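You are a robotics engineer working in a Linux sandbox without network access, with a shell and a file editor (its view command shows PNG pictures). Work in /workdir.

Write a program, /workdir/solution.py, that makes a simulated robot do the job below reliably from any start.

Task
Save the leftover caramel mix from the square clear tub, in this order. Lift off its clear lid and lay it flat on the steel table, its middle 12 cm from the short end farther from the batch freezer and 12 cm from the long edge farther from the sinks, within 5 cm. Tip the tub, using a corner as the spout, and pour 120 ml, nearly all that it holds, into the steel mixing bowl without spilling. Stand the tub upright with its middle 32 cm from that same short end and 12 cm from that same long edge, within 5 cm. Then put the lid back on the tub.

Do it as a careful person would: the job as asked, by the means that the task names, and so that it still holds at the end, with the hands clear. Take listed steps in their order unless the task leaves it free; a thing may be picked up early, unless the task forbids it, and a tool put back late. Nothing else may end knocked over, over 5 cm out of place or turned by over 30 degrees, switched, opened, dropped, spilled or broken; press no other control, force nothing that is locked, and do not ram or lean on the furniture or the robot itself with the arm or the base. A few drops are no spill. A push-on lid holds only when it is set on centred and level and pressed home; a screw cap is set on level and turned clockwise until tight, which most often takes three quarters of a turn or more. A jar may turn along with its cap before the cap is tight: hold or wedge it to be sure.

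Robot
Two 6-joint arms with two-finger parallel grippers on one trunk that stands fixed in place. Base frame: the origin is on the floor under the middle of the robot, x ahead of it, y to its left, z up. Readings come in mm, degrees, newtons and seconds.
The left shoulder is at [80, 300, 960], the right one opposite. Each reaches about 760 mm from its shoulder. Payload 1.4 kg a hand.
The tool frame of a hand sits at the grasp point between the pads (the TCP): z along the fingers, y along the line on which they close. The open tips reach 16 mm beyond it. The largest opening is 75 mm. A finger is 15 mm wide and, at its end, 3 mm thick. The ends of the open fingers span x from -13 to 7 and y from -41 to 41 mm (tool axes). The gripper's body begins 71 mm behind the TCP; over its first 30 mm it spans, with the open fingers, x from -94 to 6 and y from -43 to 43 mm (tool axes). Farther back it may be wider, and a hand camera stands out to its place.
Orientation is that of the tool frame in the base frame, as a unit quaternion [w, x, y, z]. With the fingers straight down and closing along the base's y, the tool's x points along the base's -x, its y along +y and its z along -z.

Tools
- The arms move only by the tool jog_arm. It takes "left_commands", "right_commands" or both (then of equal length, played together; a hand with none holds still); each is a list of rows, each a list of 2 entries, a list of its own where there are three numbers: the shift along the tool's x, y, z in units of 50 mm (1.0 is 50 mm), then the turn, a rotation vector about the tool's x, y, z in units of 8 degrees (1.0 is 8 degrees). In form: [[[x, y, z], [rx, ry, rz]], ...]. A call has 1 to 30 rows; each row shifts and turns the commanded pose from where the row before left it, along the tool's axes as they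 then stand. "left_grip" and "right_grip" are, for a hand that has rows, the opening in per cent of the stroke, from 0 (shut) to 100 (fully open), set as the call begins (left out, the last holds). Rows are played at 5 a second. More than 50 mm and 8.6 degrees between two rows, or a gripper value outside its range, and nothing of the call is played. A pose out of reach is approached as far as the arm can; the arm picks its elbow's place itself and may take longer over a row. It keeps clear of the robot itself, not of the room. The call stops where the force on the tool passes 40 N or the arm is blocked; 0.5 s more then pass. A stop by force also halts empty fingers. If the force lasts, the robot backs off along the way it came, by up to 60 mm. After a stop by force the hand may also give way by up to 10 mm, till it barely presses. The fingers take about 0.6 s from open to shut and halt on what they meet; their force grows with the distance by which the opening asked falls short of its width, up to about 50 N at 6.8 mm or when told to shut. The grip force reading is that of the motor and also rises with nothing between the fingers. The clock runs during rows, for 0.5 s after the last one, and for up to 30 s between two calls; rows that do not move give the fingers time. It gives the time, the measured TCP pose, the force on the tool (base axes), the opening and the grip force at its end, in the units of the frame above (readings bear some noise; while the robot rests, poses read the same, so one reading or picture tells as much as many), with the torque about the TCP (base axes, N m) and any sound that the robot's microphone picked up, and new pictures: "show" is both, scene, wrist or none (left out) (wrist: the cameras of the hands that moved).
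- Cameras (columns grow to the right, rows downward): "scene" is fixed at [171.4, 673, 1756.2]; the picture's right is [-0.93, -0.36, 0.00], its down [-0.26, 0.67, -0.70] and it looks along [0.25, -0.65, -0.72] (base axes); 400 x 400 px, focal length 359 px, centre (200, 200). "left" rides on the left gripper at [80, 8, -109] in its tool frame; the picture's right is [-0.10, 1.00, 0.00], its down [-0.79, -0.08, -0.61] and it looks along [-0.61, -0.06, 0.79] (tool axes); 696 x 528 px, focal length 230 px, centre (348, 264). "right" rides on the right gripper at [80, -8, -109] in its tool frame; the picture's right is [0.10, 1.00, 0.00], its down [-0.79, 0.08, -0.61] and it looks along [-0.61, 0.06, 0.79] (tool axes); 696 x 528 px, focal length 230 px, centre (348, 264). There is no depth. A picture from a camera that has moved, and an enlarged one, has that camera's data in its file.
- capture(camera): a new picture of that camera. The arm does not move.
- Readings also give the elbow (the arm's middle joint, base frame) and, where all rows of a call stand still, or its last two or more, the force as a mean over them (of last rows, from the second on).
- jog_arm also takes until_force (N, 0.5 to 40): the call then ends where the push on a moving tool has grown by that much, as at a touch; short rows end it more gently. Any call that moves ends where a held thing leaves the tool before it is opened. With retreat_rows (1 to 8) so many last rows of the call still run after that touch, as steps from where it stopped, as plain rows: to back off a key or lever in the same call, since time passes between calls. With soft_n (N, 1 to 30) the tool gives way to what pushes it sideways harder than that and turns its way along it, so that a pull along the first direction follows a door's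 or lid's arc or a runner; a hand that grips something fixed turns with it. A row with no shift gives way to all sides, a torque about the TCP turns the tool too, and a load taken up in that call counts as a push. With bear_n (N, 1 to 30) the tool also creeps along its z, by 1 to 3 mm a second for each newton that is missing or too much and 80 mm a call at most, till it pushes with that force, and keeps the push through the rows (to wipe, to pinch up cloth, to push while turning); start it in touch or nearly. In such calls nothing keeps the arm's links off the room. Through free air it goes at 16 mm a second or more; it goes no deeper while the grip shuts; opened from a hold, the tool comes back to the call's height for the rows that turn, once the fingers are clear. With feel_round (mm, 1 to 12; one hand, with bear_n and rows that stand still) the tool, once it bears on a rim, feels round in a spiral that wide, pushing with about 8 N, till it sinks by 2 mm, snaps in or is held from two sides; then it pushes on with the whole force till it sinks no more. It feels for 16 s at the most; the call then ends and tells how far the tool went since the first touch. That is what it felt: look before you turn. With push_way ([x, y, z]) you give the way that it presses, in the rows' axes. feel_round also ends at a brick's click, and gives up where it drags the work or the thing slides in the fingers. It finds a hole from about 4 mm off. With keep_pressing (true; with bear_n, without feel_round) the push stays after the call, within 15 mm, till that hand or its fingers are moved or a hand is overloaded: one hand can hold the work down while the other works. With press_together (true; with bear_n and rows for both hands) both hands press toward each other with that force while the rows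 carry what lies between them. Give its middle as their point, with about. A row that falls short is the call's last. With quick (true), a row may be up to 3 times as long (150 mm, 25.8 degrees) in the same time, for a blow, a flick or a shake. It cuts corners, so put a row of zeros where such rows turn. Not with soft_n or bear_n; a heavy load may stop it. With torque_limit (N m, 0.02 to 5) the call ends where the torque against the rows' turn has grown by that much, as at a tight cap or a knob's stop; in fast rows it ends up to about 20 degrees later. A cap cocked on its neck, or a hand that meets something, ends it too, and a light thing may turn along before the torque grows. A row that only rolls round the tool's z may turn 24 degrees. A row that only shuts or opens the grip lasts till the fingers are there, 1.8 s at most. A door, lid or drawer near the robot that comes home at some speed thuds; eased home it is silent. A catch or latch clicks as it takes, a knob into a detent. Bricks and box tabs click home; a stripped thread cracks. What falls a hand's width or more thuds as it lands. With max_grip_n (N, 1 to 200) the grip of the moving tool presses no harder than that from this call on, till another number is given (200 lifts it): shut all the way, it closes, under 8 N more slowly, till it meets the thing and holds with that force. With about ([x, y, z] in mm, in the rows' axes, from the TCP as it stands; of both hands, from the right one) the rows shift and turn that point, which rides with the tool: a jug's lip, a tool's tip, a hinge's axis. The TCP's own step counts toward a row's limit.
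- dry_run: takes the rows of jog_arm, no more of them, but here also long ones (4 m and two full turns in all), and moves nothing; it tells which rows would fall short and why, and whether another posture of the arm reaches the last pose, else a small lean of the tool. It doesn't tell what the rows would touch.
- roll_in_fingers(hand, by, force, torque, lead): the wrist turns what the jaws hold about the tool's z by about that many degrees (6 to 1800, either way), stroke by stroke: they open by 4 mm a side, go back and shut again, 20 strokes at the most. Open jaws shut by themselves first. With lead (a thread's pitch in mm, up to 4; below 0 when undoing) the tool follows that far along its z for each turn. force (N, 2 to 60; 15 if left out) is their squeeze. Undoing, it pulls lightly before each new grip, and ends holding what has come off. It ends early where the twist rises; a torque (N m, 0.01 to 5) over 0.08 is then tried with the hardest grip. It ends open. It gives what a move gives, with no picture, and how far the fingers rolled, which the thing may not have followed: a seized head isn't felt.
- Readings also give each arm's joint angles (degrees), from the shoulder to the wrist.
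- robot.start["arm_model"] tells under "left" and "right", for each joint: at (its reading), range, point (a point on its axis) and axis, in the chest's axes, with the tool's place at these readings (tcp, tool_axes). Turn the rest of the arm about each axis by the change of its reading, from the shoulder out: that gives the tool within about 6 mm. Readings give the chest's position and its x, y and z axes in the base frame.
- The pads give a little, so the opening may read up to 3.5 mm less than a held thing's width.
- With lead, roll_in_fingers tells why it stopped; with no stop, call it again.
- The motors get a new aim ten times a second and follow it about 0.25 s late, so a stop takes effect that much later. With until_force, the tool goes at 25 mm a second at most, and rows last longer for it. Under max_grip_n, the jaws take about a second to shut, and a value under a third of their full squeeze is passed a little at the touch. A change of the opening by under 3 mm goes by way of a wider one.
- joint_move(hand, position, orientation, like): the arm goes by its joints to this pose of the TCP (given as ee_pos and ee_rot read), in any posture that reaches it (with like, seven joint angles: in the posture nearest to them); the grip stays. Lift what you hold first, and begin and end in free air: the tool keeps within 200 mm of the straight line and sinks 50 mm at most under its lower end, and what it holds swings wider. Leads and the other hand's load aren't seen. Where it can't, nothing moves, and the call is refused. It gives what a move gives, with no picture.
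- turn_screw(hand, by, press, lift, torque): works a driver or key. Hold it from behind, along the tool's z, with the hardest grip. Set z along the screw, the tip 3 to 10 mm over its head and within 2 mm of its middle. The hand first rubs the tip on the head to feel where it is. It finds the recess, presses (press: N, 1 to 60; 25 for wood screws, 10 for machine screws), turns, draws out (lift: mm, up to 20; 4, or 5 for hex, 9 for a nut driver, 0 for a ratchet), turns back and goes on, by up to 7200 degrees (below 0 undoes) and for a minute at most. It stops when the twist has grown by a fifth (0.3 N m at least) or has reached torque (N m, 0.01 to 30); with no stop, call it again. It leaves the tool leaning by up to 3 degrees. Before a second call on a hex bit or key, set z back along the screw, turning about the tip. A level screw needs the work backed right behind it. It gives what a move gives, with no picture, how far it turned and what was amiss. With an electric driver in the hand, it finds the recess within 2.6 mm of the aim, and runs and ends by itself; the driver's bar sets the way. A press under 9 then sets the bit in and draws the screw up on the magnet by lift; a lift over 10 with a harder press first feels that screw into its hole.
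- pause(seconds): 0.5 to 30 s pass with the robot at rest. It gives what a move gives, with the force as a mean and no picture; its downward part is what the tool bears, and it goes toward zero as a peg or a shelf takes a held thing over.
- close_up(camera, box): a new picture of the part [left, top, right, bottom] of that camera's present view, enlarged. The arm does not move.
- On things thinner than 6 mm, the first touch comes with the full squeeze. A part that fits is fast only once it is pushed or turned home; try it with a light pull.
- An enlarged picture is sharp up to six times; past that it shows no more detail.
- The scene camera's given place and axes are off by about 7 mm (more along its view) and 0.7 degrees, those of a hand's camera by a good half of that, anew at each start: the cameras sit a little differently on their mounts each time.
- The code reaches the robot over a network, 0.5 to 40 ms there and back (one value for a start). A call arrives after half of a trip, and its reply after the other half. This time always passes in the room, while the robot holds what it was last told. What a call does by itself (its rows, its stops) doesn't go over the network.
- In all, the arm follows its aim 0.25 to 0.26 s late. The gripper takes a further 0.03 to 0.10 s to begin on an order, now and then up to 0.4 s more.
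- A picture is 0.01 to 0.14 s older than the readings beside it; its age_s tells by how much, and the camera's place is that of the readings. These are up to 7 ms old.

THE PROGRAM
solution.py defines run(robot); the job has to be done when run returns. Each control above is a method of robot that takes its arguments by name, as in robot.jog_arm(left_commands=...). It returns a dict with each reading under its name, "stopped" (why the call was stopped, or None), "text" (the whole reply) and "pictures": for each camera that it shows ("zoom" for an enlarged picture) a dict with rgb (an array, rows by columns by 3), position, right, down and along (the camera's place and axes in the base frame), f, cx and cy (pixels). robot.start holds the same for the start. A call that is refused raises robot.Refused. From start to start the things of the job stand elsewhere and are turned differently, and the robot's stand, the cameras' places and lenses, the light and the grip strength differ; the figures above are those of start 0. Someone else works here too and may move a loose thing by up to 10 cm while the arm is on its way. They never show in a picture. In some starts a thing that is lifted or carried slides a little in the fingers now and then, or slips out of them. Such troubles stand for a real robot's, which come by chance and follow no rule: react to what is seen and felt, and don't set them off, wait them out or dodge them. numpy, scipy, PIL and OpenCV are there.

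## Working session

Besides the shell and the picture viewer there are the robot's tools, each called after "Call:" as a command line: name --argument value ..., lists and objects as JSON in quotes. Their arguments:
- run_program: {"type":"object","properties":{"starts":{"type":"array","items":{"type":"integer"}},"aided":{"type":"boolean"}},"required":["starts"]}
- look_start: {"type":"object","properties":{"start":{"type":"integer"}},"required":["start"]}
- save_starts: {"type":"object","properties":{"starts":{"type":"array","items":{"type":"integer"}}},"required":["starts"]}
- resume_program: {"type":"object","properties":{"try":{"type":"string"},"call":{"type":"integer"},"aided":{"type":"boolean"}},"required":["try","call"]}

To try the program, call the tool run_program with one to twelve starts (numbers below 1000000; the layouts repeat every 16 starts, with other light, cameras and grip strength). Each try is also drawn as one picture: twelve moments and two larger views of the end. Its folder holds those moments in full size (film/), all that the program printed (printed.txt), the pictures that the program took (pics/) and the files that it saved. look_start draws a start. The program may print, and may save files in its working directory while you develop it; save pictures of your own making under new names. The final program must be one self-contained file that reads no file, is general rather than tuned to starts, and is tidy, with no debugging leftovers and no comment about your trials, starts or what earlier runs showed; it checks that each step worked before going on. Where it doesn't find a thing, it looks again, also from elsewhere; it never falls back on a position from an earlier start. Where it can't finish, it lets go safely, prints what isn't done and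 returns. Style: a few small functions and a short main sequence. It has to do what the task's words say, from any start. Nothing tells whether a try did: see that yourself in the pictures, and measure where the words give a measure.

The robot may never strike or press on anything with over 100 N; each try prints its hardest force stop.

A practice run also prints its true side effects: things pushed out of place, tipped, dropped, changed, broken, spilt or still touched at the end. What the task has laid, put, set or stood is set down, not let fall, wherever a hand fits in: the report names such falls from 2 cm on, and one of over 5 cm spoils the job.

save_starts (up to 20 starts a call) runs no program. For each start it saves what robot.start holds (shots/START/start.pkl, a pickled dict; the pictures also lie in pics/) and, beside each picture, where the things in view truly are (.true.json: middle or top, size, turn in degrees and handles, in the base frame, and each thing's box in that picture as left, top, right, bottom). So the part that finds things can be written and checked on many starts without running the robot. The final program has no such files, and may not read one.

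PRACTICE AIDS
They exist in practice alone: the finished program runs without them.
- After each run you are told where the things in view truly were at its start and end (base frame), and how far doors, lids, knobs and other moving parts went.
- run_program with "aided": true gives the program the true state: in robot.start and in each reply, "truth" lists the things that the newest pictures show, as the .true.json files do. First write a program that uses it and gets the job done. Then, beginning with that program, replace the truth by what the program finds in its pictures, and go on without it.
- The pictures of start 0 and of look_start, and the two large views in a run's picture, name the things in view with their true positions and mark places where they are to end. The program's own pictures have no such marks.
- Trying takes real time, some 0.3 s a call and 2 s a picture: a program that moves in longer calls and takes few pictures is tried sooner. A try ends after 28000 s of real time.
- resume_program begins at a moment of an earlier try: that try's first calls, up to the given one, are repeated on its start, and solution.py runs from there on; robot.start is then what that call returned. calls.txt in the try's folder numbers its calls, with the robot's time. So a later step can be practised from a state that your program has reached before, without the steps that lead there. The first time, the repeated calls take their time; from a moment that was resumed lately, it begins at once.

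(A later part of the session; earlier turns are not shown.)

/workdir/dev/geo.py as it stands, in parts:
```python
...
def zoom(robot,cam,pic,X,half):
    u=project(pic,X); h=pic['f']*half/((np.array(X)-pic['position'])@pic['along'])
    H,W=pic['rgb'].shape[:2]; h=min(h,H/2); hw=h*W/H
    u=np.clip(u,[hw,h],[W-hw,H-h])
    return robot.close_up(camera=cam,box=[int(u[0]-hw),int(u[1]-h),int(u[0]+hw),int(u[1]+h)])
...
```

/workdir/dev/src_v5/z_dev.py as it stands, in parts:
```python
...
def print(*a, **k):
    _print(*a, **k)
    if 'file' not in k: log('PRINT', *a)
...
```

View /workdir/runs/042_start712/film.png

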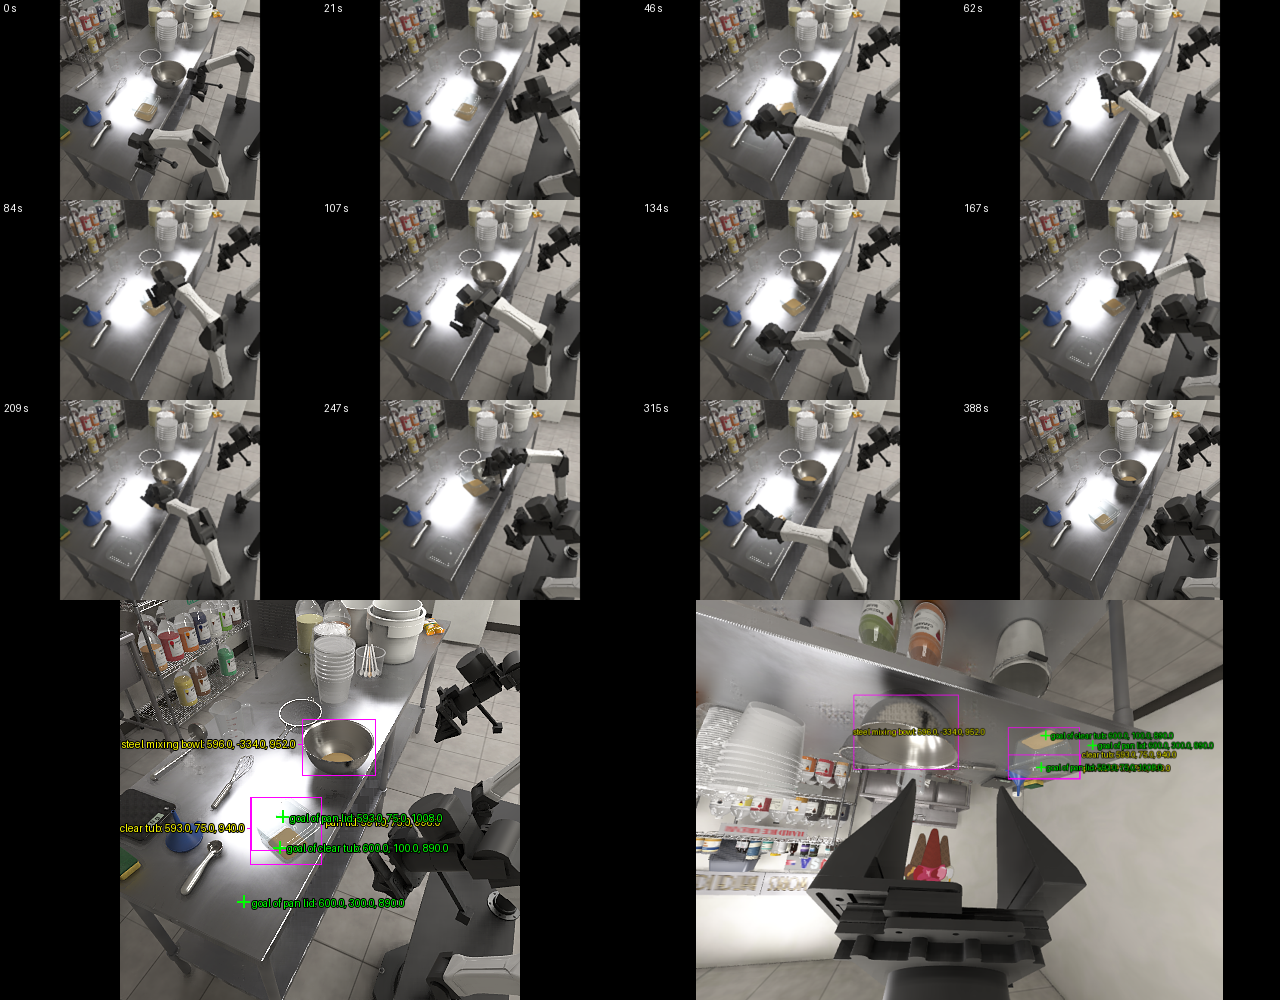

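View /workdir/runs/042_start713/film.png

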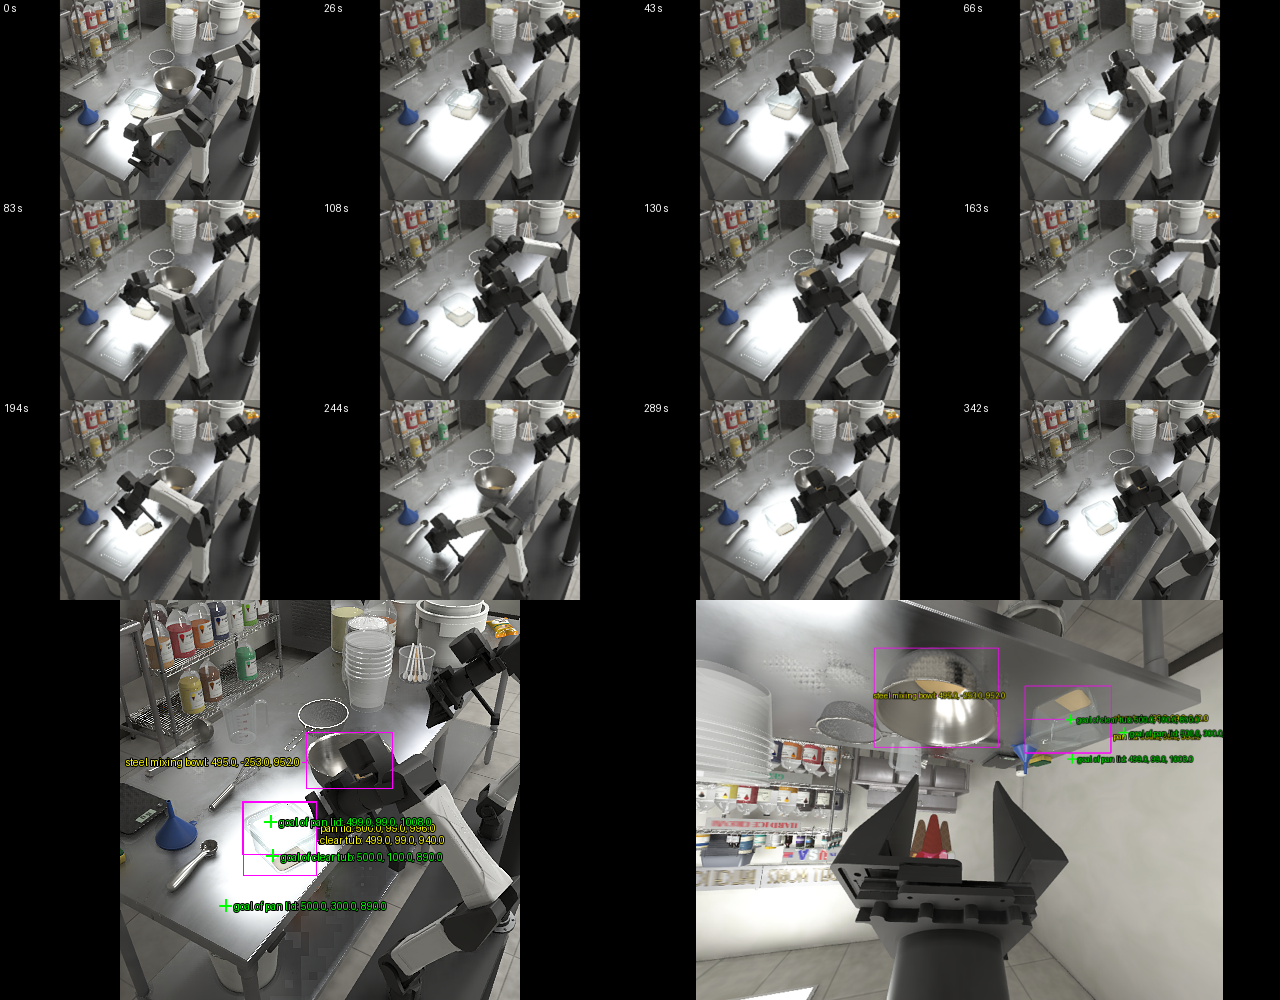

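```bash
cd /workdir && for s in 712 713; do awk '{printf "%s:%s:%s ",$1,$2,substr($4,1,3)}' runs/042_start$s/calls.txt; echo; echo; done
```

```text
1:1.2:jog 2:4.1:jog 3:5.2:jog 4:7.3:jog 5:9.1:jog 6:9.1:cap 7:10.7:jog 8:10.7:cap 9:12.8:jog 10:12.9:cap 11:15.9:jog 12:17.6:jog 13:17.6:cap 14:19.0:jog 15:19.0:cap 16:21.2:jog 17:21.2:cap 18:25.8:jog 19:25.8:clo 20:28.0:jog 21:28.0:clo 22:30.0:jog 23:30.0:clo 24:32.1:jog 25:33.2:jog 26:34.5:jog 27:35.4:jog 28:36.5:jog 29:37.2:jog 30:38.0:jog 31:38.7:jog 32:39.4:jog 33:41.1:jog 34:42.5:jog 35:43.4:jog 36:45.9:jog 37:47.3:jog 38:48.2:jog 39:49.1:jog 40:50.0:jog 41:51.0:jog 42:51.7:jog 43:52.4:jog 44:53.2:jog 45:53.9:jog 46:54.6:jog 47:55.3:jog 48:56.1:jog 49:56.8:jog 50:59.9:jog 51:61.8:jog 52:63.0:jog 53:63.9:jog 54:65.0:jog 55:66.1:jog 56:66.9:jog 57:67.6:jog 58:68.3:jog 59:69.0:jog 60:70.8:jog 61:72.9:jog 62:73.6:jog 63:77.3:jog 64:78.7:jog 65:81.8:jog 66:81.8:clo 67:82.5:clo 68:83.7:clo 69:86.7:jog 70:86.7:clo 71:87.4:clo 72:88.6:clo 73:90.4:jog 74:90.4:clo 75:91.1:clo 76:92.4:clo 77:95.1:jog 78:95.1:clo 79:95.8:clo 80:97.1:clo 81:99.0:jog 82:99.0:clo 83:99.7:clo 84:100.9:clo 85:103.6:jog 86:103.6:clo 87:104.4:clo 88:105.6:clo 89:107.5:jog 90:107.5:clo 91:108.0:clo 92:109.2:clo 93:112.0:jog 94:112.0:clo 95:114.3:jog 96:114.3:clo 97:116.8:jog 98:117.9:jog 99:118.8:jog 100:119.8:jog 101:120.7:jog 102:121.4:jog 103:122.1:jog 104:122.8:jog 105:123.6:jog 106:125.3:jog 107:126.6:jog 108:127.5:jog 109:130.3:jog 110:131.6:jog 111:132.5:jog 112:133.4:jog 113:134.4:jog 114:135.3:jog 115:136.0:jog 116:136.8:jog 117:137.5:jog 118:138.2:jog 119:139.9:jog 120:142.1:jog 121:143.2:jog 122:145.0:jog 123:145.0:clo 124:148.0:jog 125:148.0:clo 126:148.7:clo 127:149.9:clo 128:153.4:jog 129:153.4:clo 130:156.0:jog 131:156.0:clo 132:158.4:jog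 133:158.4:clo 134:159.0:clo 135:161.9:jog 136:162.0:clo 137:163.8:jog 138:164.9:jog 139:166.6:jog 140:167.4:jog 141:168.9:jog 142:168.9:clo 143:170.2:jog 144:171.2:jog 145:172.3:jog 146:173.4:jog 147:174.6:jog 148:176.3:jog 149:178.2:jog 150:179.0:jog 151:181.9:jog 152:183.2:jog 153:186.3:jog 154:186.4:clo 155:187.0:clo 156:188.3:clo 157:192.0:jog 158:192.0:clo 159:194.5:jog 160:194.5:clo 161:196.9:jog 162:197.0:clo 163:197.5:clo 164:200.6:jog 165:204.1:jog 166:204.1:clo 167:206.1:jog 168:207.2:jog 169:208.7:jog 170:209.5:jog 171:211.0:jog 172:212.9:jog 173:214.6:jog 174:216.6:jog 175:217.5:jog 176:218.8:jog 177:220.9:jog 178:221.0:clo 179:224.6:jog 180:224.6:clo 181:227.1:jog 182:227.2:clo 183:229.6:jog 184:229.7:clo 185:230.2:clo 186:233.4:jog 187:233.4:clo 188:235.2:jog 189:236.4:jog 190:238.1:jog 191:238.8:jog 192:240.6:jog 193:240.6:clo 194:241.9:jog 195:242.8:jog 196:243.9:jog 197:245.1:jog 198:246.6:jog 199:250.5:jog 200:251.7:jog 201:251.7:clo 202:253.9:jog 203:255.9:jog 204:257.7:jog 205:259.2:jog 206:264.7:pau 207:266.8:jog 208:268.1:jog 209:270.6:pau 210:270.6:cap 211:272.6:jog 212:274.5:jog 213:276.6:jog 214:278.1:jog 215:283.6:pau 216:286.0:jog 217:287.1:jog 218:289.6:pau 219:289.6:cap 220:291.6:jog 221:294.4:jog 222:296.1:jog 223:297.3:jog 224:298.2:jog 225:299.1:jog 226:300.0:jog 227:300.8:jog 228:302.5:jog 229:304.4:jog 230:305.1:jog 231:308.9:jog 232:311.4:jog 233:311.4:clo 234:313.2:jog 235:313.2:clo 236:315.4:jog 237:315.4:clo 238:317.2:jog 239:318.4:jog 240:319.9:jog 241:320.6:jog 242:322.4:jog 243:323.9:jog 244:325.6:jog 245:327.5:jog 246:328.5:jog 247:329.8:jog 248:331.9:jog 249:331.9:clo 250:334.5:jog 251:334.5:clo 252:337.1:jog 253:337.1:clo 254:338.8:jog 255:338.9:clo 256:341.7:jog 257:341.7:clo 258:343.7:jog 259:344.6:jog 260:345.5:jog 261:346.4:jog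 262:347.4:jog 263:348.1:jog 264:348.8:jog 265:349.5:jog 266:350.3:jog 267:351.0:jog 268:352.7:jog 269:354.2:jog 270:355.0:jog 271:357.1:jog 272:359.2:jog 273:360.1:jog 274:361.5:jog 275:362.4:jog 276:363.5:jog 277:364.2:jog 278:365.0:jog 279:365.7:jog 280:366.4:jog 281:367.1:jog 282:367.9:jog 283:368.6:jog 284:368.6:clo 285:370.9:jog 286:375.9:jog 287:377.8:jog 288:379.9:jog 289:380.6:jog 290:382.8:jog 291:382.8:clo 292:383.4:clo 293:386.7:jog 294:388.1:jog 

1:1.2:jog 2:3.3:jog 3:4.5:jog 4:7.4:jog 5:9.3:jog 6:9.3:cap 7:10.8:jog 8:10.8:cap 9:13.0:jog 10:13.1:cap 11:16.1:jog 12:18.0:jog 13:18.0:cap 14:19.4:jog 15:19.4:cap 16:21.6:jog 17:21.7:cap 18:25.5:jog 19:25.6:clo 20:27.8:jog 21:27.8:clo 22:30.4:jog 23:30.4:clo 24:32.5:jog 25:33.6:jog 26:34.8:jog 27:35.9:jog 28:36.9:jog 29:37.6:jog 30:38.4:jog 31:39.1:jog 32:39.9:jog 33:41.6:jog 34:43.0:jog 35:43.9:jog 36:46.5:jog 37:47.8:jog 38:48.8:jog 39:49.7:jog 40:50.7:jog 41:51.6:jog 42:52.4:jog 43:53.1:jog 44:53.9:jog 45:54.6:jog 46:55.4:jog 47:57.1:jog 48:59.2:jog 49:60.6:jog 50:62.7:jog 51:62.8:clo 52:65.7:jog 53:65.7:clo 54:69.3:jog 55:69.3:clo 56:71.8:jog 57:71.8:clo 58:74.4:jog 59:74.4:clo 60:75.0:clo 61:78.3:jog 62:81.3:jog 63:81.4:clo 64:83.4:jog 65:84.5:jog 66:86.3:jog 67:87.0:jog 68:88.8:jog 69:90.9:jog 70:92.6:jog 71:94.6:jog 72:95.7:jog 73:97.1:jog 74:99.2:jog 75:99.3:clo 76:102.9:jog 77:102.9:clo 78:105.2:jog 79:105.3:clo 80:108.3:jog 81:108.3:clo 82:109.0:clo 83:111.7:jog 84:111.7:clo 85:113.7:jog 86:114.8:jog 87:116.6:jog 88:117.3:jog 89:119.1:jog 90:119.1:clo 91:120.4:jog 92:121.4:jog 93:122.5:jog 94:123.8:jog 95:125.3:jog 96:129.7:jog 97:130.8:jog 98:130.8:clo 99:133.2:jog 100:135.1:jog 101:136.8:jog 102:138.4:jog 103:143.9:pau 104:146.1:jog 105:147.2:jog 106:149.8:pau 107:149.8:cap 108:151.9:jog 109:153.8:jog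 110:156.0:jog 111:157.3:jog 112:162.9:pau 113:165.2:jog 114:166.4:jog 115:169.0:pau 116:169.0:cap 117:171.2:jog 118:173.6:jog 119:175.1:jog 120:176.2:jog 121:177.2:jog 122:178.1:jog 123:179.1:jog 124:179.8:jog 125:180.6:jog 126:181.3:jog 127:183.1:jog 128:185.0:jog 129:185.9:jog 130:189.7:jog 131:191.8:jog 132:191.9:clo 133:194.5:jog 134:194.5:clo 135:197.2:jog 136:197.3:clo 137:199.0:jog 138:199.1:clo 139:201.6:jog 140:201.7:clo 141:203.6:jog 142:204.6:jog 143:205.5:jog 144:206.5:jog 145:207.4:jog 146:208.2:jog 147:208.9:jog 148:209.7:jog 149:210.4:jog 150:212.2:jog 151:213.5:jog 152:214.4:jog 153:216.2:jog 154:218.3:jog 155:219.5:jog 156:222.4:jog 157:223.8:jog 158:225.9:jog 159:226.0:clo 160:228.6:jog 161:228.6:clo 162:230.4:jog 163:230.4:clo 164:233.2:jog 165:233.2:clo 166:235.2:jog 167:236.1:jog 168:237.1:jog 169:238.0:jog 170:239.0:jog 171:239.7:jog 172:240.5:jog 173:241.2:jog 174:241.9:jog 175:243.7:jog 176:245.0:jog 177:245.8:jog 178:248.0:jog 179:249.7:jog 180:251.9:jog 181:252.6:jog 182:255.6:jog 183:256.9:jog 184:259.1:jog 185:259.1:clo 186:261.8:jog 187:261.8:clo 188:263.6:jog 189:263.6:clo 190:266.4:jog 191:266.4:clo 192:268.5:jog 193:269.5:jog 194:270.4:jog 195:271.5:jog 196:272.4:jog 197:273.2:jog 198:273.9:jog 199:274.6:jog 200:275.4:jog 201:277.1:jog 202:278.5:jog 203:279.2:jog 204:281.1:jog 205:282.8:jog 206:284.9:jog 207:285.7:jog 208:288.6:jog 209:290.0:jog 210:292.1:jog 211:292.2:clo 212:294.8:jog 213:294.9:clo 214:296.7:jog 215:296.7:clo 216:299.5:jog 217:299.5:clo 218:301.5:jog 219:302.5:jog 220:303.4:jog 221:304.4:jog 222:305.3:jog 223:306.1:jog 224:306.8:jog 225:307.5:jog 226:308.3:jog 227:310.2:jog 228:311.6:jog 229:312.3:jog 230:314.5:jog 231:316.6:jog 232:317.4:jog 233:318.4:jog 234:319.4:jog 235:320.3:jog 236:321.2:jog 237:322.0:jog 238:322.7:jog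 239:323.5:jog 240:324.2:jog 241:324.3:clo 242:326.1:jog 243:331.0:jog 244:332.6:jog 245:334.7:jog 246:335.5:jog 247:337.6:jog 248:337.6:clo 249:338.2:clo 250:340.9:jog 251:342.3:jog 
```

```bash
cd /workdir && cat > solution.py <<'EOF'
def run(robot):
    for k in ('left_ee_pos', 'left_ee_rot', 'left_finger_gap', 'left_contact_force', 'right_ee_pos', 'right_finger_gap'):
        print(k, robot.start.get(k), end=' ')
    print()
    seen = {}
    for camera in ('left', 'scene'):
        for t in robot.capture(camera=camera).get('truth') or []:
            seen[t['name']] = t
    for n in ('pan lid', 'clear tub', 'steel mixing bowl'):
        if n in seen:
            print(n, seen[n]['centre'], seen[n]['yaw'], seen[n]['tilt'])
EOF
```

```text
(no output)
```

Call:
resume_program --try "042_start712" --call 41 --aided true

```text
start 712: the program ran to its end; ended at 51 s after 2 calls; force stops 0; side effects: gastro tub lid is still touched; gastro tub lid doesn't lie flat; picture: runs/043_start712/film.png
truly, at the start (base frame, mm): pan lid middle [614.0, 4.0, 996.0], turned 91.0 degrees; prep table front edge top [604.0, -135.0, 890.0], turned -90.0 degrees; clear tub middle [614.0, 4.0, 940.0], turned 91.0 degrees; steel mixing bowl middle [595.0, -320.0, 952.0], turned -87.0 degrees; ice cream scoop middle [775.0, 260.0, 903.0], turned -86.0 degrees
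truly, at the end (base frame, mm): pan lid middle [594.0, 295.0, 913.0], turned 180.0 degrees; prep table front edge top [604.0, -135.0, 890.0], turned -90.0 degrees; clear tub middle [618.0, -5.0, 940.0], turned 130.0 degrees; steel mixing bowl middle [595.0, -320.0, 952.0], turned -87.0 degrees; ice cream scoop middle [775.0, 260.0, 903.0], turned -86.0 degrees; funnel middle [900.0, 180.0, 952.0], turned -90.0 degrees; sponge middle [1000.0, 350.0, 906.0]
left_ee_pos [594.8, 294.0, 918.8] left_ee_rot [0.443, 0.005, 0.896, 0.003] left_finger_gap 16.6 left_contact_force [-1.0, -0.1, 2.1] right_ee_pos [261.8, -261.7, 1186.6] right_finger_gap 74.9 
pan lid [594.0, 295.0, 913.0] 180.0 8
clear tub [618.0, -5.0, 940.0] 130.0 0
steel mixing bowl [595.0, -320.0, 952.0] -87.0 0
```

Call:
resume_program --try "042_start712" --call 44 --aided true

```text
start 712: the program ran to its end; ended at 53 s after 2 calls; force stops 0; side effects: gastro tub lid is still touched; gastro tub lid doesn't lie flat; picture: runs/044_start712/film.png
truly, at the start (base frame, mm): pan lid middle [614.0, 4.0, 996.0], turned 91.0 degrees; prep table front edge top [604.0, -135.0, 890.0], turned -90.0 degrees; clear tub middle [614.0, 4.0, 940.0], turned 91.0 degrees; steel mixing bowl middle [595.0, -320.0, 952.0], turned -87.0 degrees; ice cream scoop middle [775.0, 260.0, 903.0], turned -86.0 degrees
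truly, at the end (base frame, mm): pan lid middle [599.0, 295.0, 910.0], turned 180.0 degrees; prep table front edge top [604.0, -135.0, 890.0], turned -90.0 degrees; clear tub middle [618.0, -5.0, 940.0], turned 130.0 degrees; steel mixing bowl middle [595.0, -320.0, 952.0], turned -87.0 degrees; ice cream scoop middle [775.0, 260.0, 903.0], turned -86.0 degrees; funnel middle [900.0, 180.0, 952.0], turned -90.0 degrees; sponge middle [1000.0, 350.0, 906.0]
left_ee_pos [599.7, 294.3, 915.2] left_ee_rot [0.454, 0.006, 0.891, 0.003] left_finger_gap 16.6 left_contact_force [1.2, -0.3, 2.9] right_ee_pos [261.8, -261.7, 1186.5] right_finger_gap 74.9 
pan lid [599.0, 295.0, 910.0] 180.0 7
clear tub [618.0, -5.0, 940.0] 130.0 0
steel mixing bowl [595.0, -320.0, 952.0] -87.0 0
```

Call:
resume_program --try "042_start712" --call 47 --aided true

```text
start 712: the program ran to its end; ended at 55 s after 2 calls; force stops 0; side effects: gastro tub lid is still touched; picture: runs/045_start712/film.png
truly, at the start (base frame, mm): pan lid middle [614.0, 4.0, 996.0], turned 91.0 degrees; prep table front edge top [604.0, -135.0, 890.0], turned -90.0 degrees; clear tub middle [614.0, 4.0, 940.0], turned 91.0 degrees; steel mixing bowl middle [595.0, -320.0, 952.0], turned -87.0 degrees; ice cream scoop middle [775.0, 260.0, 903.0], turned -86.0 degrees
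truly, at the end (base frame, mm): pan lid middle [605.0, 295.0, 907.0], turned 180.0 degrees; prep table front edge top [604.0, -135.0, 890.0], turned -90.0 degrees; clear tub middle [618.0, -5.0, 940.0], turned 130.0 degrees; steel mixing bowl middle [595.0, -320.0, 952.0], turned -87.0 degrees; ice cream scoop middle [775.0, 260.0, 903.0], turned -86.0 degrees; funnel middle [900.0, 180.0, 952.0], turned -90.0 degrees; sponge middle [1000.0, 350.0, 906.0]
left_ee_pos [604.9, 295.3, 911.6] left_ee_rot [0.469, 0.007, 0.883, 0.005] left_finger_gap 16.6 left_contact_force [0.3, -0.5, 3.6] right_ee_pos [261.7, -261.7, 1186.5] right_finger_gap 74.9 
pan lid [605.0, 295.0, 907.0] 180.0 5
clear tub [618.0, -5.0, 940.0] 130.0 0
steel mixing bowl [595.0, -320.0, 952.0] -87.0 0
```

Call:
resume_program --try "042_start712" --call 49 --aided true

```text
start 712: the program ran to its end; ended at 57 s after 2 calls; force stops 0; side effects: gastro tub lid is still touched; picture: runs/046_start712/film.png
truly, at the start (base frame, mm): pan lid middle [614.0, 4.0, 996.0], turned 91.0 degrees; prep table front edge top [604.0, -135.0, 890.0], turned -90.0 degrees; clear tub middle [614.0, 4.0, 940.0], turned 91.0 degrees; steel mixing bowl middle [595.0, -320.0, 952.0], turned -87.0 degrees; ice cream scoop middle [775.0, 260.0, 903.0], turned -86.0 degrees
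truly, at the end (base frame, mm): pan lid middle [607.0, 296.0, 904.0], turned 180.0 degrees; prep table front edge top [604.0, -135.0, 890.0], turned -90.0 degrees; clear tub middle [618.0, -5.0, 940.0], turned 130.0 degrees; steel mixing bowl middle [595.0, -320.0, 952.0], turned -87.0 degrees; ice cream scoop middle [775.0, 260.0, 903.0], turned -86.0 degrees; funnel middle [900.0, 180.0, 952.0], turned -90.0 degrees; sponge middle [1000.0, 350.0, 906.0]
left_ee_pos [606.9, 295.1, 908.5] left_ee_rot [0.476, 0.008, 0.879, 0.005] left_finger_gap 16.6 left_contact_force [0.4, -0.4, 4.0] right_ee_pos [261.7, -261.7, 1186.5] right_finger_gap 74.9 
pan lid [607.0, 296.0, 904.0] 180.0 4
clear tub [618.0, -5.0, 940.0] 130.0 0
steel mixing bowl [595.0, -320.0, 952.0] -87.0 0
```

Call:
resume_program --try "042_start712" --call 146 --aided true

```text
start 712: the program ran to its end; ended at 173 s after 2 calls; force stops 0; side effects: gastro tub is still touched; picture: runs/047_start712/film.png
truly, at the start (base frame, mm): pan lid middle [614.0, 4.0, 996.0], turned 91.0 degrees; prep table front edge top [604.0, -135.0, 890.0], turned -90.0 degrees; clear tub middle [614.0, 4.0, 940.0], turned 91.0 degrees; steel mixing bowl middle [595.0, -320.0, 952.0], turned -87.0 degrees; ice cream scoop middle [775.0, 260.0, 903.0], turned -86.0 degrees
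truly, at the end (base frame, mm): pan lid middle [587.0, 295.0, 899.0], turned 179.0 degrees; prep table front edge top [604.0, -135.0, 890.0], turned -90.0 degrees; clear tub middle [582.0, -53.0, 1034.0], turned 159.0 degrees; steel mixing bowl middle [595.0, -320.0, 952.0], turned -87.0 degrees; whisk middle [900.0, -80.0, 917.0], turned -87.0 degrees
left_ee_pos [266.1, 265.0, 1189.6] left_ee_rot [0.375, 0.081, 0.923, -0.032] left_finger_gap 65.9 left_contact_force [0.8, -1.1, 2.0] right_ee_pos [558.8, -107.8, 1074.2] right_finger_gap 15.8 
pan lid [587.0, 295.0, 899.0] 179.0 0
clear tub [582.0, -53.0, 1034.0] 159.0 2
steel mixing bowl [595.0, -320.0, 952.0] -87.0 0
```

Call:
resume_program --try "042_start712" --call 148 --aided true

```text
start 712: the program ran to its end; ended at 176 s after 2 calls; force stops 0; side effects: spilled 62 ml or g; gastro tub was dropped, not set down; gastro tub doesn't lie flat; something was spilt; picture: runs/048_start712/film.png
truly, at the start (base frame, mm): pan lid middle [614.0, 4.0, 996.0], turned 91.0 degrees; prep table front edge top [604.0, -135.0, 890.0], turned -90.0 degrees; clear tub middle [614.0, 4.0, 940.0], turned 91.0 degrees; steel mixing bowl middle [595.0, -320.0, 952.0], turned -87.0 degrees; ice cream scoop middle [775.0, 260.0, 903.0], turned -86.0 degrees
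truly, at the end (base frame, mm): pan lid middle [587.0, 295.0, 899.0], turned 179.0 degrees; clear tub middle [552.0, -127.0, 952.0], turned 165.0 degrees; steel mixing bowl middle [596.0, -334.0, 953.0], turned -85.0 degrees; whisk middle [900.0, -80.0, 917.0], turned -87.0 degrees
left_ee_pos [266.1, 265.0, 1189.6] left_ee_rot [0.375, 0.081, 0.923, -0.032] left_finger_gap 66.3 left_contact_force [1.0, -1.1, 1.8] right_ee_pos [561.5, -105.3, 1161.8] right_finger_gap 65.4 
pan lid [587.0, 295.0, 899.0] 179.0 0
clear tub [552.0, -127.0, 952.0] 165.0 13
steel mixing bowl [596.0, -334.0, 953.0] -85.0 0
```

```bash
cd /workdir && wc -l solution.py dev/final_e.py && ls runs | tail -8 && ls runs/048_start712/pics runs/048_start712/film && python3 - <<'EOF'
import glob,numpy as np,cv2
from PIL import Image
def sq(f,n=520):
    a=np.array(Image.open(f).convert('RGB')); h,w=a.shape[:2]; return cv2.resize(a[:,(w-h)//2:(w+h)//2],(n,n),interpolation=cv2.INTER_CUBIC)
def crop(f):
    a=sq(f,400)[90:290,110:310]; return cv2.resize(a,(520,520),interpolation=cv2.INTER_CUBIC)
r=sorted(glob.glob('runs/048_start712/pics/*scene.png'))[-1]
fs=sorted(glob.glob('runs/042_start712/film/*.png'))
zs=sorted(glob.glob('runs/042_start712/pics/*zoom.png')); print([z[-12:-9] for z in zs])
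top=[crop(r),crop(fs[9]),crop(fs[11])]
for a,t in zip(top,('replay 176 s','try 247 s','try end')): cv2.putText(a,t,(5,25),0,0.8,(255,0,0),2)
Image.fromarray(np.hstack(top)).save('pics/c.png')
EOF
```

```text
   11 solution.py
  932 dev/final_e.py
  943 total
042_start716
042_start718
043_start712
044_start712
045_start712
046_start712
047_start712
048_start712
runs/048_start712/film:
00_172s.png
01_172s.png
02_172s.png
03_176s.png
04_176s.png
05_176s.png
06_176s.png
07_176s.png
08_176s.png
09_176s.png
10_176s.png
11_176s.png

runs/048_start712/pics:
180_left.json
180_left.png
181_scene.json
181_scene.png
['023', '026', '028', '080', '081', '082', '085', '086', '087', '090', '091', '092', '094', '095', '097', '099', '100', '101', '104', '105', '106', '109', '110', '111', '113', '116', '147', '149', '150', '151', '154', '156', '159', '160', '162', '169', '183', '184', '185', '187', '189', '192', '193', '196', '210', '212', '214', '216', '217', '220', '226', '235', '270', '272', '275', '287', '290', '292', '294', '296', '324', '332', '333']
```

Call:
resume_program --try "042_start712" --call 153 --aided true

```text
start 712: the program ran to its end; ended at 187 s after 2 calls; force stops 0; side effects: spilled 28 ml or g; gastro tub was dropped, not set down; something was spilt; picture: runs/049_start712/film.png
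truly, at the start (base frame, mm): pan lid middle [614.0, 4.0, 996.0], turned 91.0 degrees; prep table front edge top [604.0, -135.0, 890.0], turned -90.0 degrees; clear tub middle [614.0, 4.0, 940.0], turned 91.0 degrees; steel mixing bowl middle [595.0, -320.0, 952.0], turned -87.0 degrees; ice cream scoop middle [775.0, 260.0, 903.0], turned -86.0 degrees
truly, at the end (base frame, mm): pan lid middle [587.0, 295.0, 899.0], turned 179.0 degrees; prep table front edge top [604.0, -135.0, 890.0], turned -90.0 degrees; clear tub middle [571.0, -112.0, 940.0], turned 154.0 degrees; steel mixing bowl middle [595.0, -332.0, 952.0], turned -85.0 degrees
left_ee_pos [455.9, 26.5, 1121.2] left_ee_rot [0.337, 0.273, 0.895, -0.103] left_finger_gap 65.9 left_contact_force [-5.1, 3.9, -5.4] right_ee_pos [279.1, -258.0, 1234.1] right_finger_gap 66.6 
pan lid [587.0, 295.0, 899.0] 179.0 0
clear tub [571.0, -112.0, 940.0] 154.0 0
steel mixing bowl [595.0, -332.0, 952.0] -85.0 0
```

View /workdir/pics/c.png

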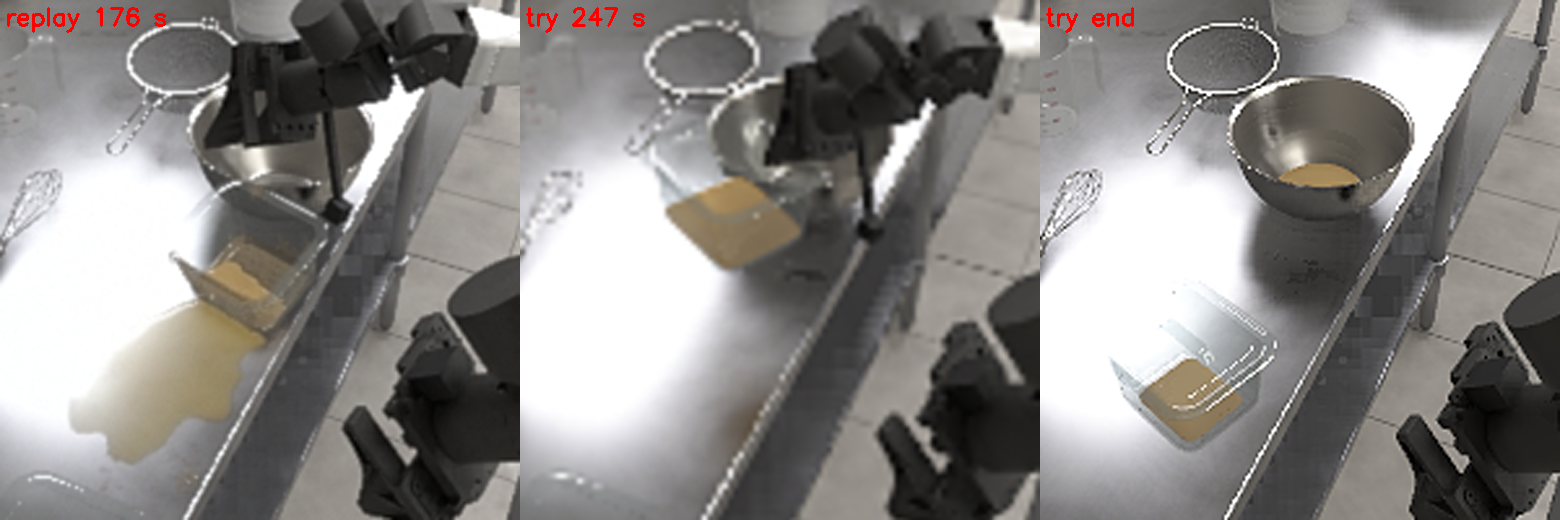

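```bash
cd /workdir && cat > solution.py <<'EOF'
def run(robot):
    for k in ('right_ee_pos', 'right_ee_rot', 'right_finger_gap', 'right_grasp_force', 'right_contact_force'):
        print(k, robot.start.get(k), end=' ')
    print()
    seen = {}
    for camera in ('right', 'left'):
        for t in robot.capture(camera=camera).get('truth') or []:
            seen[t['name']] = t
    t = seen['clear tub']
    print(t['centre'], t['yaw'], t['tilt'])
EOF
grep -l "right" runs/0[23][0-9]_start*/printed.txt runs/042*/printed.txt | xargs grep -H "right" | cut -c1-190
```

```text
runs/024_start103/printed.txt:Trouble: the right hand lost what it held
runs/024_start103/printed.txt:Trouble while withdrawing: the left arm stopped: stopped in row 1 (right hand): the held thing left the tool; the commanded pose is now the measured one
runs/026_start217/printed.txt:Trouble: the right arm stopped: stopped in row 4 (right hand): the held thing left the tool; the commanded pose is now the measured one
runs/032_start423/printed.txt:Trouble: the right hand lost what it held
runs/032_start423/printed.txt:Trouble: the right hand cannot reach [ 300.   97. 1133.]
runs/033_start521/printed.txt:Trouble: the right hand lost what it held
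runs/034_start521/printed.txt:right_ee_pos None
runs/034_start521/printed.txt:right_ee_rot None
runs/034_start521/printed.txt:right_finger_gap None
runs/034_start521/printed.txt:right_joint angles None
runs/035_start521/printed.txt:right_ee_pos None
runs/035_start521/printed.txt:right_ee_rot None
runs/035_start521/printed.txt:right_finger_gap None
runs/035_start521/printed.txt:right_joint angles None
runs/036_start614/printed.txt:Trouble: the right hand lost what it held
runs/039_start521/printed.txt:right_ee_pos [264.7, -264.4, 1188.5]
runs/039_start521/printed.txt:right_ee_rot [0.38, -0.083, 0.92, 0.032]
runs/039_start521/printed.txt:right_finger_gap 66.0
runs/042_start712/printed.txt:Trouble: the right arm stopped: stopped in row 4 (right hand): the held thing left the tool; the commanded pose is now the measured one
```

Call:
resume_program --try "042_start712" --call 141 --aided true

```text
start 712: the program ran to its end; ended at 169 s after 2 calls; force stops 0; side effects: gastro tub is still touched; picture: runs/050_start712/film.png
truly, at the start (base frame, mm): pan lid middle [614.0, 4.0, 996.0], turned 91.0 degrees; prep table front edge top [604.0, -135.0, 890.0], turned -90.0 degrees; clear tub middle [614.0, 4.0, 940.0], turned 91.0 degrees; steel mixing bowl middle [595.0, -320.0, 952.0], turned -87.0 degrees; ice cream scoop middle [775.0, 260.0, 903.0], turned -86.0 degrees
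truly, at the end (base frame, mm): pan lid middle [591.0, 294.0, 899.0], turned 180.0 degrees; prep table front edge top [604.0, -135.0, 890.0], turned -90.0 degrees; clear tub middle [586.0, -53.0, 940.0], turned 158.0 degrees; steel mixing bowl middle [595.0, -320.0, 952.0], turned -87.0 degrees; whisk middle [900.0, -80.0, 917.0], turned -87.0 degrees; ice cream scoop middle [775.0, 260.0, 903.0], turned -86.0 degrees
right_ee_pos [559.5, -107.5, 971.3] right_ee_rot [0.48, 0.264, 0.829, 0.113] right_finger_gap 15.2 right_grasp_force 49.7 right_contact_force [-1.8, -2.2, 1.3] 
[586.0, -53.0, 940.0] 158.0 0
```

Call:
resume_program --try "042_start712" --call 144 --aided true

```text
start 712: the program ran to its end; ended at 171 s after 2 calls; force stops 0; side effects: gastro tub is still touched; picture: runs/051_start712/film.png
truly, at the start (base frame, mm): pan lid middle [614.0, 4.0, 996.0], turned 91.0 degrees; prep table front edge top [604.0, -135.0, 890.0], turned -90.0 degrees; clear tub middle [614.0, 4.0, 940.0], turned 91.0 degrees; steel mixing bowl middle [595.0, -320.0, 952.0], turned -87.0 degrees; ice cream scoop middle [775.0, 260.0, 903.0], turned -86.0 degrees
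truly, at the end (base frame, mm): pan lid middle [591.0, 294.0, 899.0], turned 180.0 degrees; prep table front edge top [604.0, -135.0, 890.0], turned -90.0 degrees; clear tub middle [572.0, -58.0, 947.0], turned 158.0 degrees; steel mixing bowl middle [595.0, -320.0, 952.0], turned -87.0 degrees; whisk middle [900.0, -80.0, 917.0], turned -87.0 degrees; ice cream scoop middle [775.0, 260.0, 903.0], turned -86.0 degrees
right_ee_pos [549.9, -112.4, 984.6] right_ee_rot [0.448, 0.258, 0.852, 0.084] right_finger_gap 15.6 right_grasp_force 49.9 right_contact_force [-2.1, -2.4, -6.1] 
[572.0, -58.0, 947.0] 158.0 6
```

Call:
resume_program --try "042_start712" --call 146 --aided true

```text
start 712: the program ran to its end; ended at 173 s after 2 calls; force stops 0; side effects: gastro tub is still touched; picture: runs/052_start712/film.png
truly, at the start (base frame, mm): pan lid middle [614.0, 4.0, 996.0], turned 91.0 degrees; prep table front edge top [604.0, -135.0, 890.0], turned -90.0 degrees; clear tub middle [614.0, 4.0, 940.0], turned 91.0 degrees; steel mixing bowl middle [595.0, -320.0, 952.0], turned -87.0 degrees; ice cream scoop middle [775.0, 260.0, 903.0], turned -86.0 degrees
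truly, at the end (base frame, mm): pan lid middle [587.0, 295.0, 899.0], turned 179.0 degrees; prep table front edge top [604.0, -135.0, 890.0], turned -90.0 degrees; clear tub middle [583.0, -52.0, 1040.0], turned 159.0 degrees; steel mixing bowl middle [595.0, -320.0, 952.0], turned -87.0 degrees; whisk middle [900.0, -80.0, 917.0], turned -87.0 degrees
right_ee_pos [558.6, -107.8, 1073.7] right_ee_rot [0.48, 0.26, 0.83, 0.112] right_finger_gap 15.6 right_grasp_force 49.9 right_contact_force [-3.4, -3.1, -7.9] 
[583.0, -52.0, 1040.0] 159.0 0
```

```bash
cd /workdir && cat > solution.py <<'EOF'
import numpy as np
from scipy.spatial.transform import Rotation
STILL = [[0, 0, 0], [0, 0, 0]]
def run(robot):
    def show(label):
        r = robot.capture(camera='right')
        t = [t for t in r['truth'] if t['name'] == 'clear tub']
        w, x, y, z = r['right_ee_rot']; R = Rotation.from_quat([x, y, z, w]).as_matrix()
        rel = t and ((np.array(t[0]['centre']) - r['right_ee_pos']) @ R).round().tolist()
        print(label, 'gap', r['right_finger_gap'], 'grip', r['right_grasp_force'], 'tub in tool', rel, 'tilt', t and t[0]['tilt'])
        return R, r['right_finger_gap']
    R, gap = show('start')
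    up = R[2]
    bounce = [[(up * s * 0.6).tolist(), [0, 0, 0]] for s in (1, -1) * 5]
    for force in (200, 30, 20, 12, 8):
        robot.jog_arm(right_commands=[STILL] * 6, right_grip=0, max_grip_n=force)
        robot.jog_arm(right_commands=bounce)
        if show(f'bounced at {force} N')[1] < 6: break
EOF
for s in 708 714 710; do awk '$1>55 && $1<90{printf "%s:%s:%s ",$1,$2,substr($4,1,3)}' runs/042_start$s/calls.txt; echo; echo; done
```

```text
56:68.7:clo 57:71.9:jog 58:71.9:clo 59:75.0:jog 60:75.0:clo 61:75.6:clo 62:78.4:jog 63:78.4:clo 64:80.3:jog 65:81.5:jog 66:83.2:jog 67:84.0:jog 68:85.7:jog 69:85.7:clo 70:87.1:jog 71:88.0:jog 72:89.2:jog 73:90.3:jog 74:91.8:jog 75:95.9:jog 76:97.0:jog 77:97.0:clo 78:99.3:jog 79:101.3:jog 80:103.0:jog 81:104.5:jog 82:110.0:pau 83:112.1:jog 84:113.2:jog 85:115.8:pau 86:115.8:cap 87:117.9:jog 88:120.8:jog 89:122.7:jog 

56:68.4:clo 57:69.0:clo 58:71.6:jog 59:71.6:clo 60:73.6:jog 61:74.7:jog 62:76.4:jog 63:77.2:jog 64:78.7:jog 65:78.7:clo 66:80.1:jog 67:81.0:jog 68:82.2:jog 69:83.3:jog 70:84.8:jog 71:88.8:jog 72:89.9:jog 73:90.0:clo 74:92.2:jog 75:94.2:jog 76:96.0:jog 77:97.5:jog 78:103.1:pau 79:105.3:jog 80:106.4:jog 81:109.0:pau 82:109.0:cap 83:110.9:jog 84:113.5:jog 85:115.0:jog 86:116.0:jog 87:116.9:jog 88:117.8:jog 89:118.8:jog 

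56:69.3:jog 57:69.3:clo 58:70.1:clo 59:72.9:jog 60:72.9:clo 61:74.9:jog 62:76.1:jog 63:77.8:jog 64:78.5:jog 65:80.1:jog 66:80.1:clo 67:81.5:jog 68:82.5:jog 69:83.6:jog 70:84.8:jog 71:86.3:jog 72:90.3:jog 73:91.4:jog 74:91.4:clo 75:93.8:jog 76:95.9:jog 77:97.7:jog 78:99.2:jog 79:104.8:pau 80:106.9:jog 81:108.0:jog 82:110.6:pau 83:110.6:cap 84:112.8:jog 85:115.0:jog 86:116.5:jog 87:117.5:jog 88:118.4:jog 89:119.3:jog 
```

Call:
resume_program --try "042_start708" --call 73 --aided true

```text
start 708: the program crashed; ended at 90 s after 1 calls; force stops 0; side effects: gastro tub is still touched; picture: runs/053_start708/film.png
truly, at the start (base frame, mm): pan lid middle [589.0, -56.0, 996.0], turned -10.0 degrees; prep table front edge top [604.0, -135.0, 890.0], turned -90.0 degrees; clear tub middle [589.0, -56.0, 940.0], turned -10.0 degrees; steel mixing bowl middle [586.0, -355.0, 952.0], turned 5.0 degrees; ice cream scoop middle [775.0, 260.0, 903.0], turned -86.0 degrees
truly, at the end (base frame, mm): pan lid middle [589.0, 304.0, 899.0], turned -1.0 degrees; prep table front edge top [604.0, -135.0, 890.0], turned -90.0 degrees; clear tub middle [588.0, -51.0, 1039.0], turned -21.0 degrees; steel mixing bowl middle [586.0, -355.0, 952.0], turned 5.0 degrees; whisk middle [900.0, -80.0, 917.0], turned -87.0 degrees
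Traceback (most recent call last):
  File "solution.py", line 12, in run
    R, gap = show('start')
             ~~~~^^^^^^^^^
  File "solution.py", line 8, in show
    w, x, y, z = r['right_ee_rot']; R = Rotation.from_quat([x, y, z, w]).as_matrix()
                 ~^^^^^^^^^^^^^^^^
KeyError: 'right_ee_rot'
```

Call:
resume_program --try "042_start714" --call 69 --aided true

```text
start 714: the program crashed; ended at 83 s after 1 calls; force stops 0; side effects: gastro tub is still touched; picture: runs/054_start714/film.png
truly, at the start (base frame, mm): pan lid middle [470.0, 3.0, 996.0], turned 1.0 degrees; prep table front edge top [504.0, -135.0, 890.0], turned -90.0 degrees; clear tub middle [470.0, 3.0, 940.0], turned 1.0 degrees; steel mixing bowl middle [490.0, -293.0, 952.0], turned 173.0 degrees; ice cream scoop middle [675.0, 260.0, 903.0], turned -86.0 degrees
truly, at the end (base frame, mm): pan lid middle [496.0, 291.0, 899.0], turned 0.0 degrees; prep table front edge top [504.0, -135.0, 890.0], turned -90.0 degrees; clear tub middle [469.0, -4.0, 1037.0], turned 1.0 degrees; steel mixing bowl middle [490.0, -293.0, 952.0], turned 173.0 degrees; whisk middle [800.0, -80.0, 917.0], turned -87.0 degrees; ice cream scoop middle [675.0, 260.0, 903.0], turned -86.0 degrees; funnel middle [800.0, 180.0, 952.0], turned -90.0 degrees
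Traceback (most recent call last):
  File "solution.py", line 12, in run
    R, gap = show('start')
             ~~~~^^^^^^^^^
  File "solution.py", line 8, in show
    w, x, y, z = r['right_ee_rot']; R = Rotation.from_quat([x, y, z, w]).as_matrix()
                 ~^^^^^^^^^^^^^^^^
KeyError: 'right_ee_rot'
```

Call:
resume_program --try "042_start712" --call 197 --aided true

```text
start 712: the program crashed; ended at 243 s after 1 calls; force stops 0; side effects: spilled 28 ml or g; gastro tub was dropped, not set down; something was spilt; picture: runs/055_start712/film.png
truly, at the start (base frame, mm): pan lid middle [614.0, 4.0, 996.0], turned 91.0 degrees; prep table front edge top [604.0, -135.0, 890.0], turned -90.0 degrees; clear tub middle [614.0, 4.0, 940.0], turned 91.0 degrees; steel mixing bowl middle [595.0, -320.0, 952.0], turned -87.0 degrees; ice cream scoop middle [775.0, 260.0, 903.0], turned -86.0 degrees
truly, at the end (base frame, mm): pan lid middle [587.0, 295.0, 899.0], turned 179.0 degrees; prep table front edge top [604.0, -135.0, 890.0], turned -90.0 degrees; clear tub middle [574.0, -70.0, 940.0], turned 147.0 degrees; steel mixing bowl middle [595.0, -332.0, 952.0], turned -85.0 degrees
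Traceback (most recent call last):
  File "solution.py", line 12, in run
    R, gap = show('start')
             ~~~~^^^^^^^^^
  File "solution.py", line 8, in show
    w, x, y, z = r['right_ee_rot']; R = Rotation.from_quat([x, y, z, w]).as_matrix()
                 ~^^^^^^^^^^^^^^^^
KeyError: 'right_ee_rot'
```

```bash
cd /workdir && cat > solution.py <<'EOF'
import numpy as np
from scipy.spatial.transform import Rotation
STILL = [[0, 0, 0], [0, 0, 0]]
def run(robot):
    def show(label, r):
        t = [t for t in robot.capture(camera='right')['truth'] if t['name'] == 'clear tub']
        w, x, y, z = r['right_ee_rot']; R = Rotation.from_quat([x, y, z, w]).as_matrix()
        rel = t and ((np.array(t[0]['centre']) - r['right_ee_pos']) @ R).round().tolist()
        print(label, 'gap', r['right_finger_gap'], 'grip', r['right_grasp_force'], 'tub in tool', rel, 'tilt', t and t[0]['tilt'], r.get('stopped'))
        return R, r['right_finger_gap']
    R, gap = show('start', robot.start)
    bounce = [[(R[2] * s * 0.6).tolist(), [0, 0, 0]] for s in (1, -1) * 5]
    for force in (200, 30, 20, 12, 8):
        robot.jog_arm(right_commands=[STILL] * 6, right_grip=0, max_grip_n=force)
        if show(f'bounced at {force} N', robot.jog_arm(right_commands=bounce))[1] < 6: break
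EOF
```

```text
(no output)
```

Call:
resume_program --try "042_start708" --call 73 --aided true

```text
start 708: the program ran to its end; ended at 112 s after 16 calls; force stops 0; side effects: gastro tub is still touched; picture: runs/056_start708/film.png
truly, at the start (base frame, mm): pan lid middle [589.0, -56.0, 996.0], turned -10.0 degrees; prep table front edge top [604.0, -135.0, 890.0], turned -90.0 degrees; clear tub middle [589.0, -56.0, 940.0], turned -10.0 degrees; steel mixing bowl middle [586.0, -355.0, 952.0], turned 5.0 degrees; ice cream scoop middle [775.0, 260.0, 903.0], turned -86.0 degrees
truly, at the end (base frame, mm): pan lid middle [589.0, 304.0, 899.0], turned -1.0 degrees; prep table front edge top [604.0, -135.0, 890.0], turned -90.0 degrees; clear tub middle [584.0, -51.0, 1048.0], turned -20.0 degrees; steel mixing bowl middle [586.0, -355.0, 952.0], turned 5.0 degrees; whisk middle [900.0, -80.0, 917.0], turned -87.0 degrees
start gap 15.3 grip 51.4 tub in tool [60.0, 34.0, 34.0] tilt 1 None
bounced at 200 N gap 15.3 grip 50.5 tub in tool [60.0, 34.0, 33.0] tilt 1 None
bounced at 30 N gap 15.8 grip 31.9 tub in tool [62.0, 35.0, 33.0] tilt 1 None
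bounced at 20 N gap 15.8 grip 21.7 tub in tool [62.0, 35.0, 33.0] tilt 1 None
bounced at 12 N gap 16.3 grip 11.5 tub in tool [60.0, 34.0, 32.0] tilt 1 None
bounced at 8 N gap 16.3 grip 11.3 tub in tool [61.0, 33.0, 33.0] tilt 1 None
```

Call:
resume_program --try "042_start714" --call 69 --aided true

```text
start 714: the program ran to its end; ended at 105 s after 16 calls; force stops 0; side effects: gastro tub is still touched; gastro tub doesn't lie flat; picture: runs/057_start714/film.png
truly, at the start (base frame, mm): pan lid middle [470.0, 3.0, 996.0], turned 1.0 degrees; prep table front edge top [504.0, -135.0, 890.0], turned -90.0 degrees; clear tub middle [470.0, 3.0, 940.0], turned 1.0 degrees; steel mixing bowl middle [490.0, -293.0, 952.0], turned 173.0 degrees; ice cream scoop middle [675.0, 260.0, 903.0], turned -86.0 degrees
truly, at the end (base frame, mm): pan lid middle [496.0, 291.0, 899.0], turned 0.0 degrees; prep table front edge top [504.0, -135.0, 890.0], turned -90.0 degrees; clear tub middle [469.0, -9.0, 1023.0], turned 1.0 degrees; steel mixing bowl middle [490.0, -293.0, 952.0], turned 173.0 degrees; whisk middle [800.0, -80.0, 917.0], turned -87.0 degrees; ice cream scoop middle [675.0, 260.0, 903.0], turned -86.0 degrees; funnel middle [800.0, 180.0, 952.0], turned -90.0 degrees
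start gap 15.2 grip 58.9 tub in tool [46.0, 45.0, 26.0] tilt 1 None
bounced at 200 N gap 15.2 grip 58.6 tub in tool [47.0, 45.0, 26.0] tilt 1 None
bounced at 30 N gap 15.5 grip 32.1 tub in tool [50.0, 43.0, 30.0] tilt 2 None
bounced at 20 N gap 16.1 grip 18.8 tub in tool [49.0, 40.0, 30.0] tilt 2 None
bounced at 12 N gap 16.6 grip 14.1 tub in tool [55.0, 37.0, 37.0] tilt 7 None
bounced at 8 N gap 16.9 grip 8.4 tub in tool [59.0, 33.0, 38.0] tilt 10 None
```

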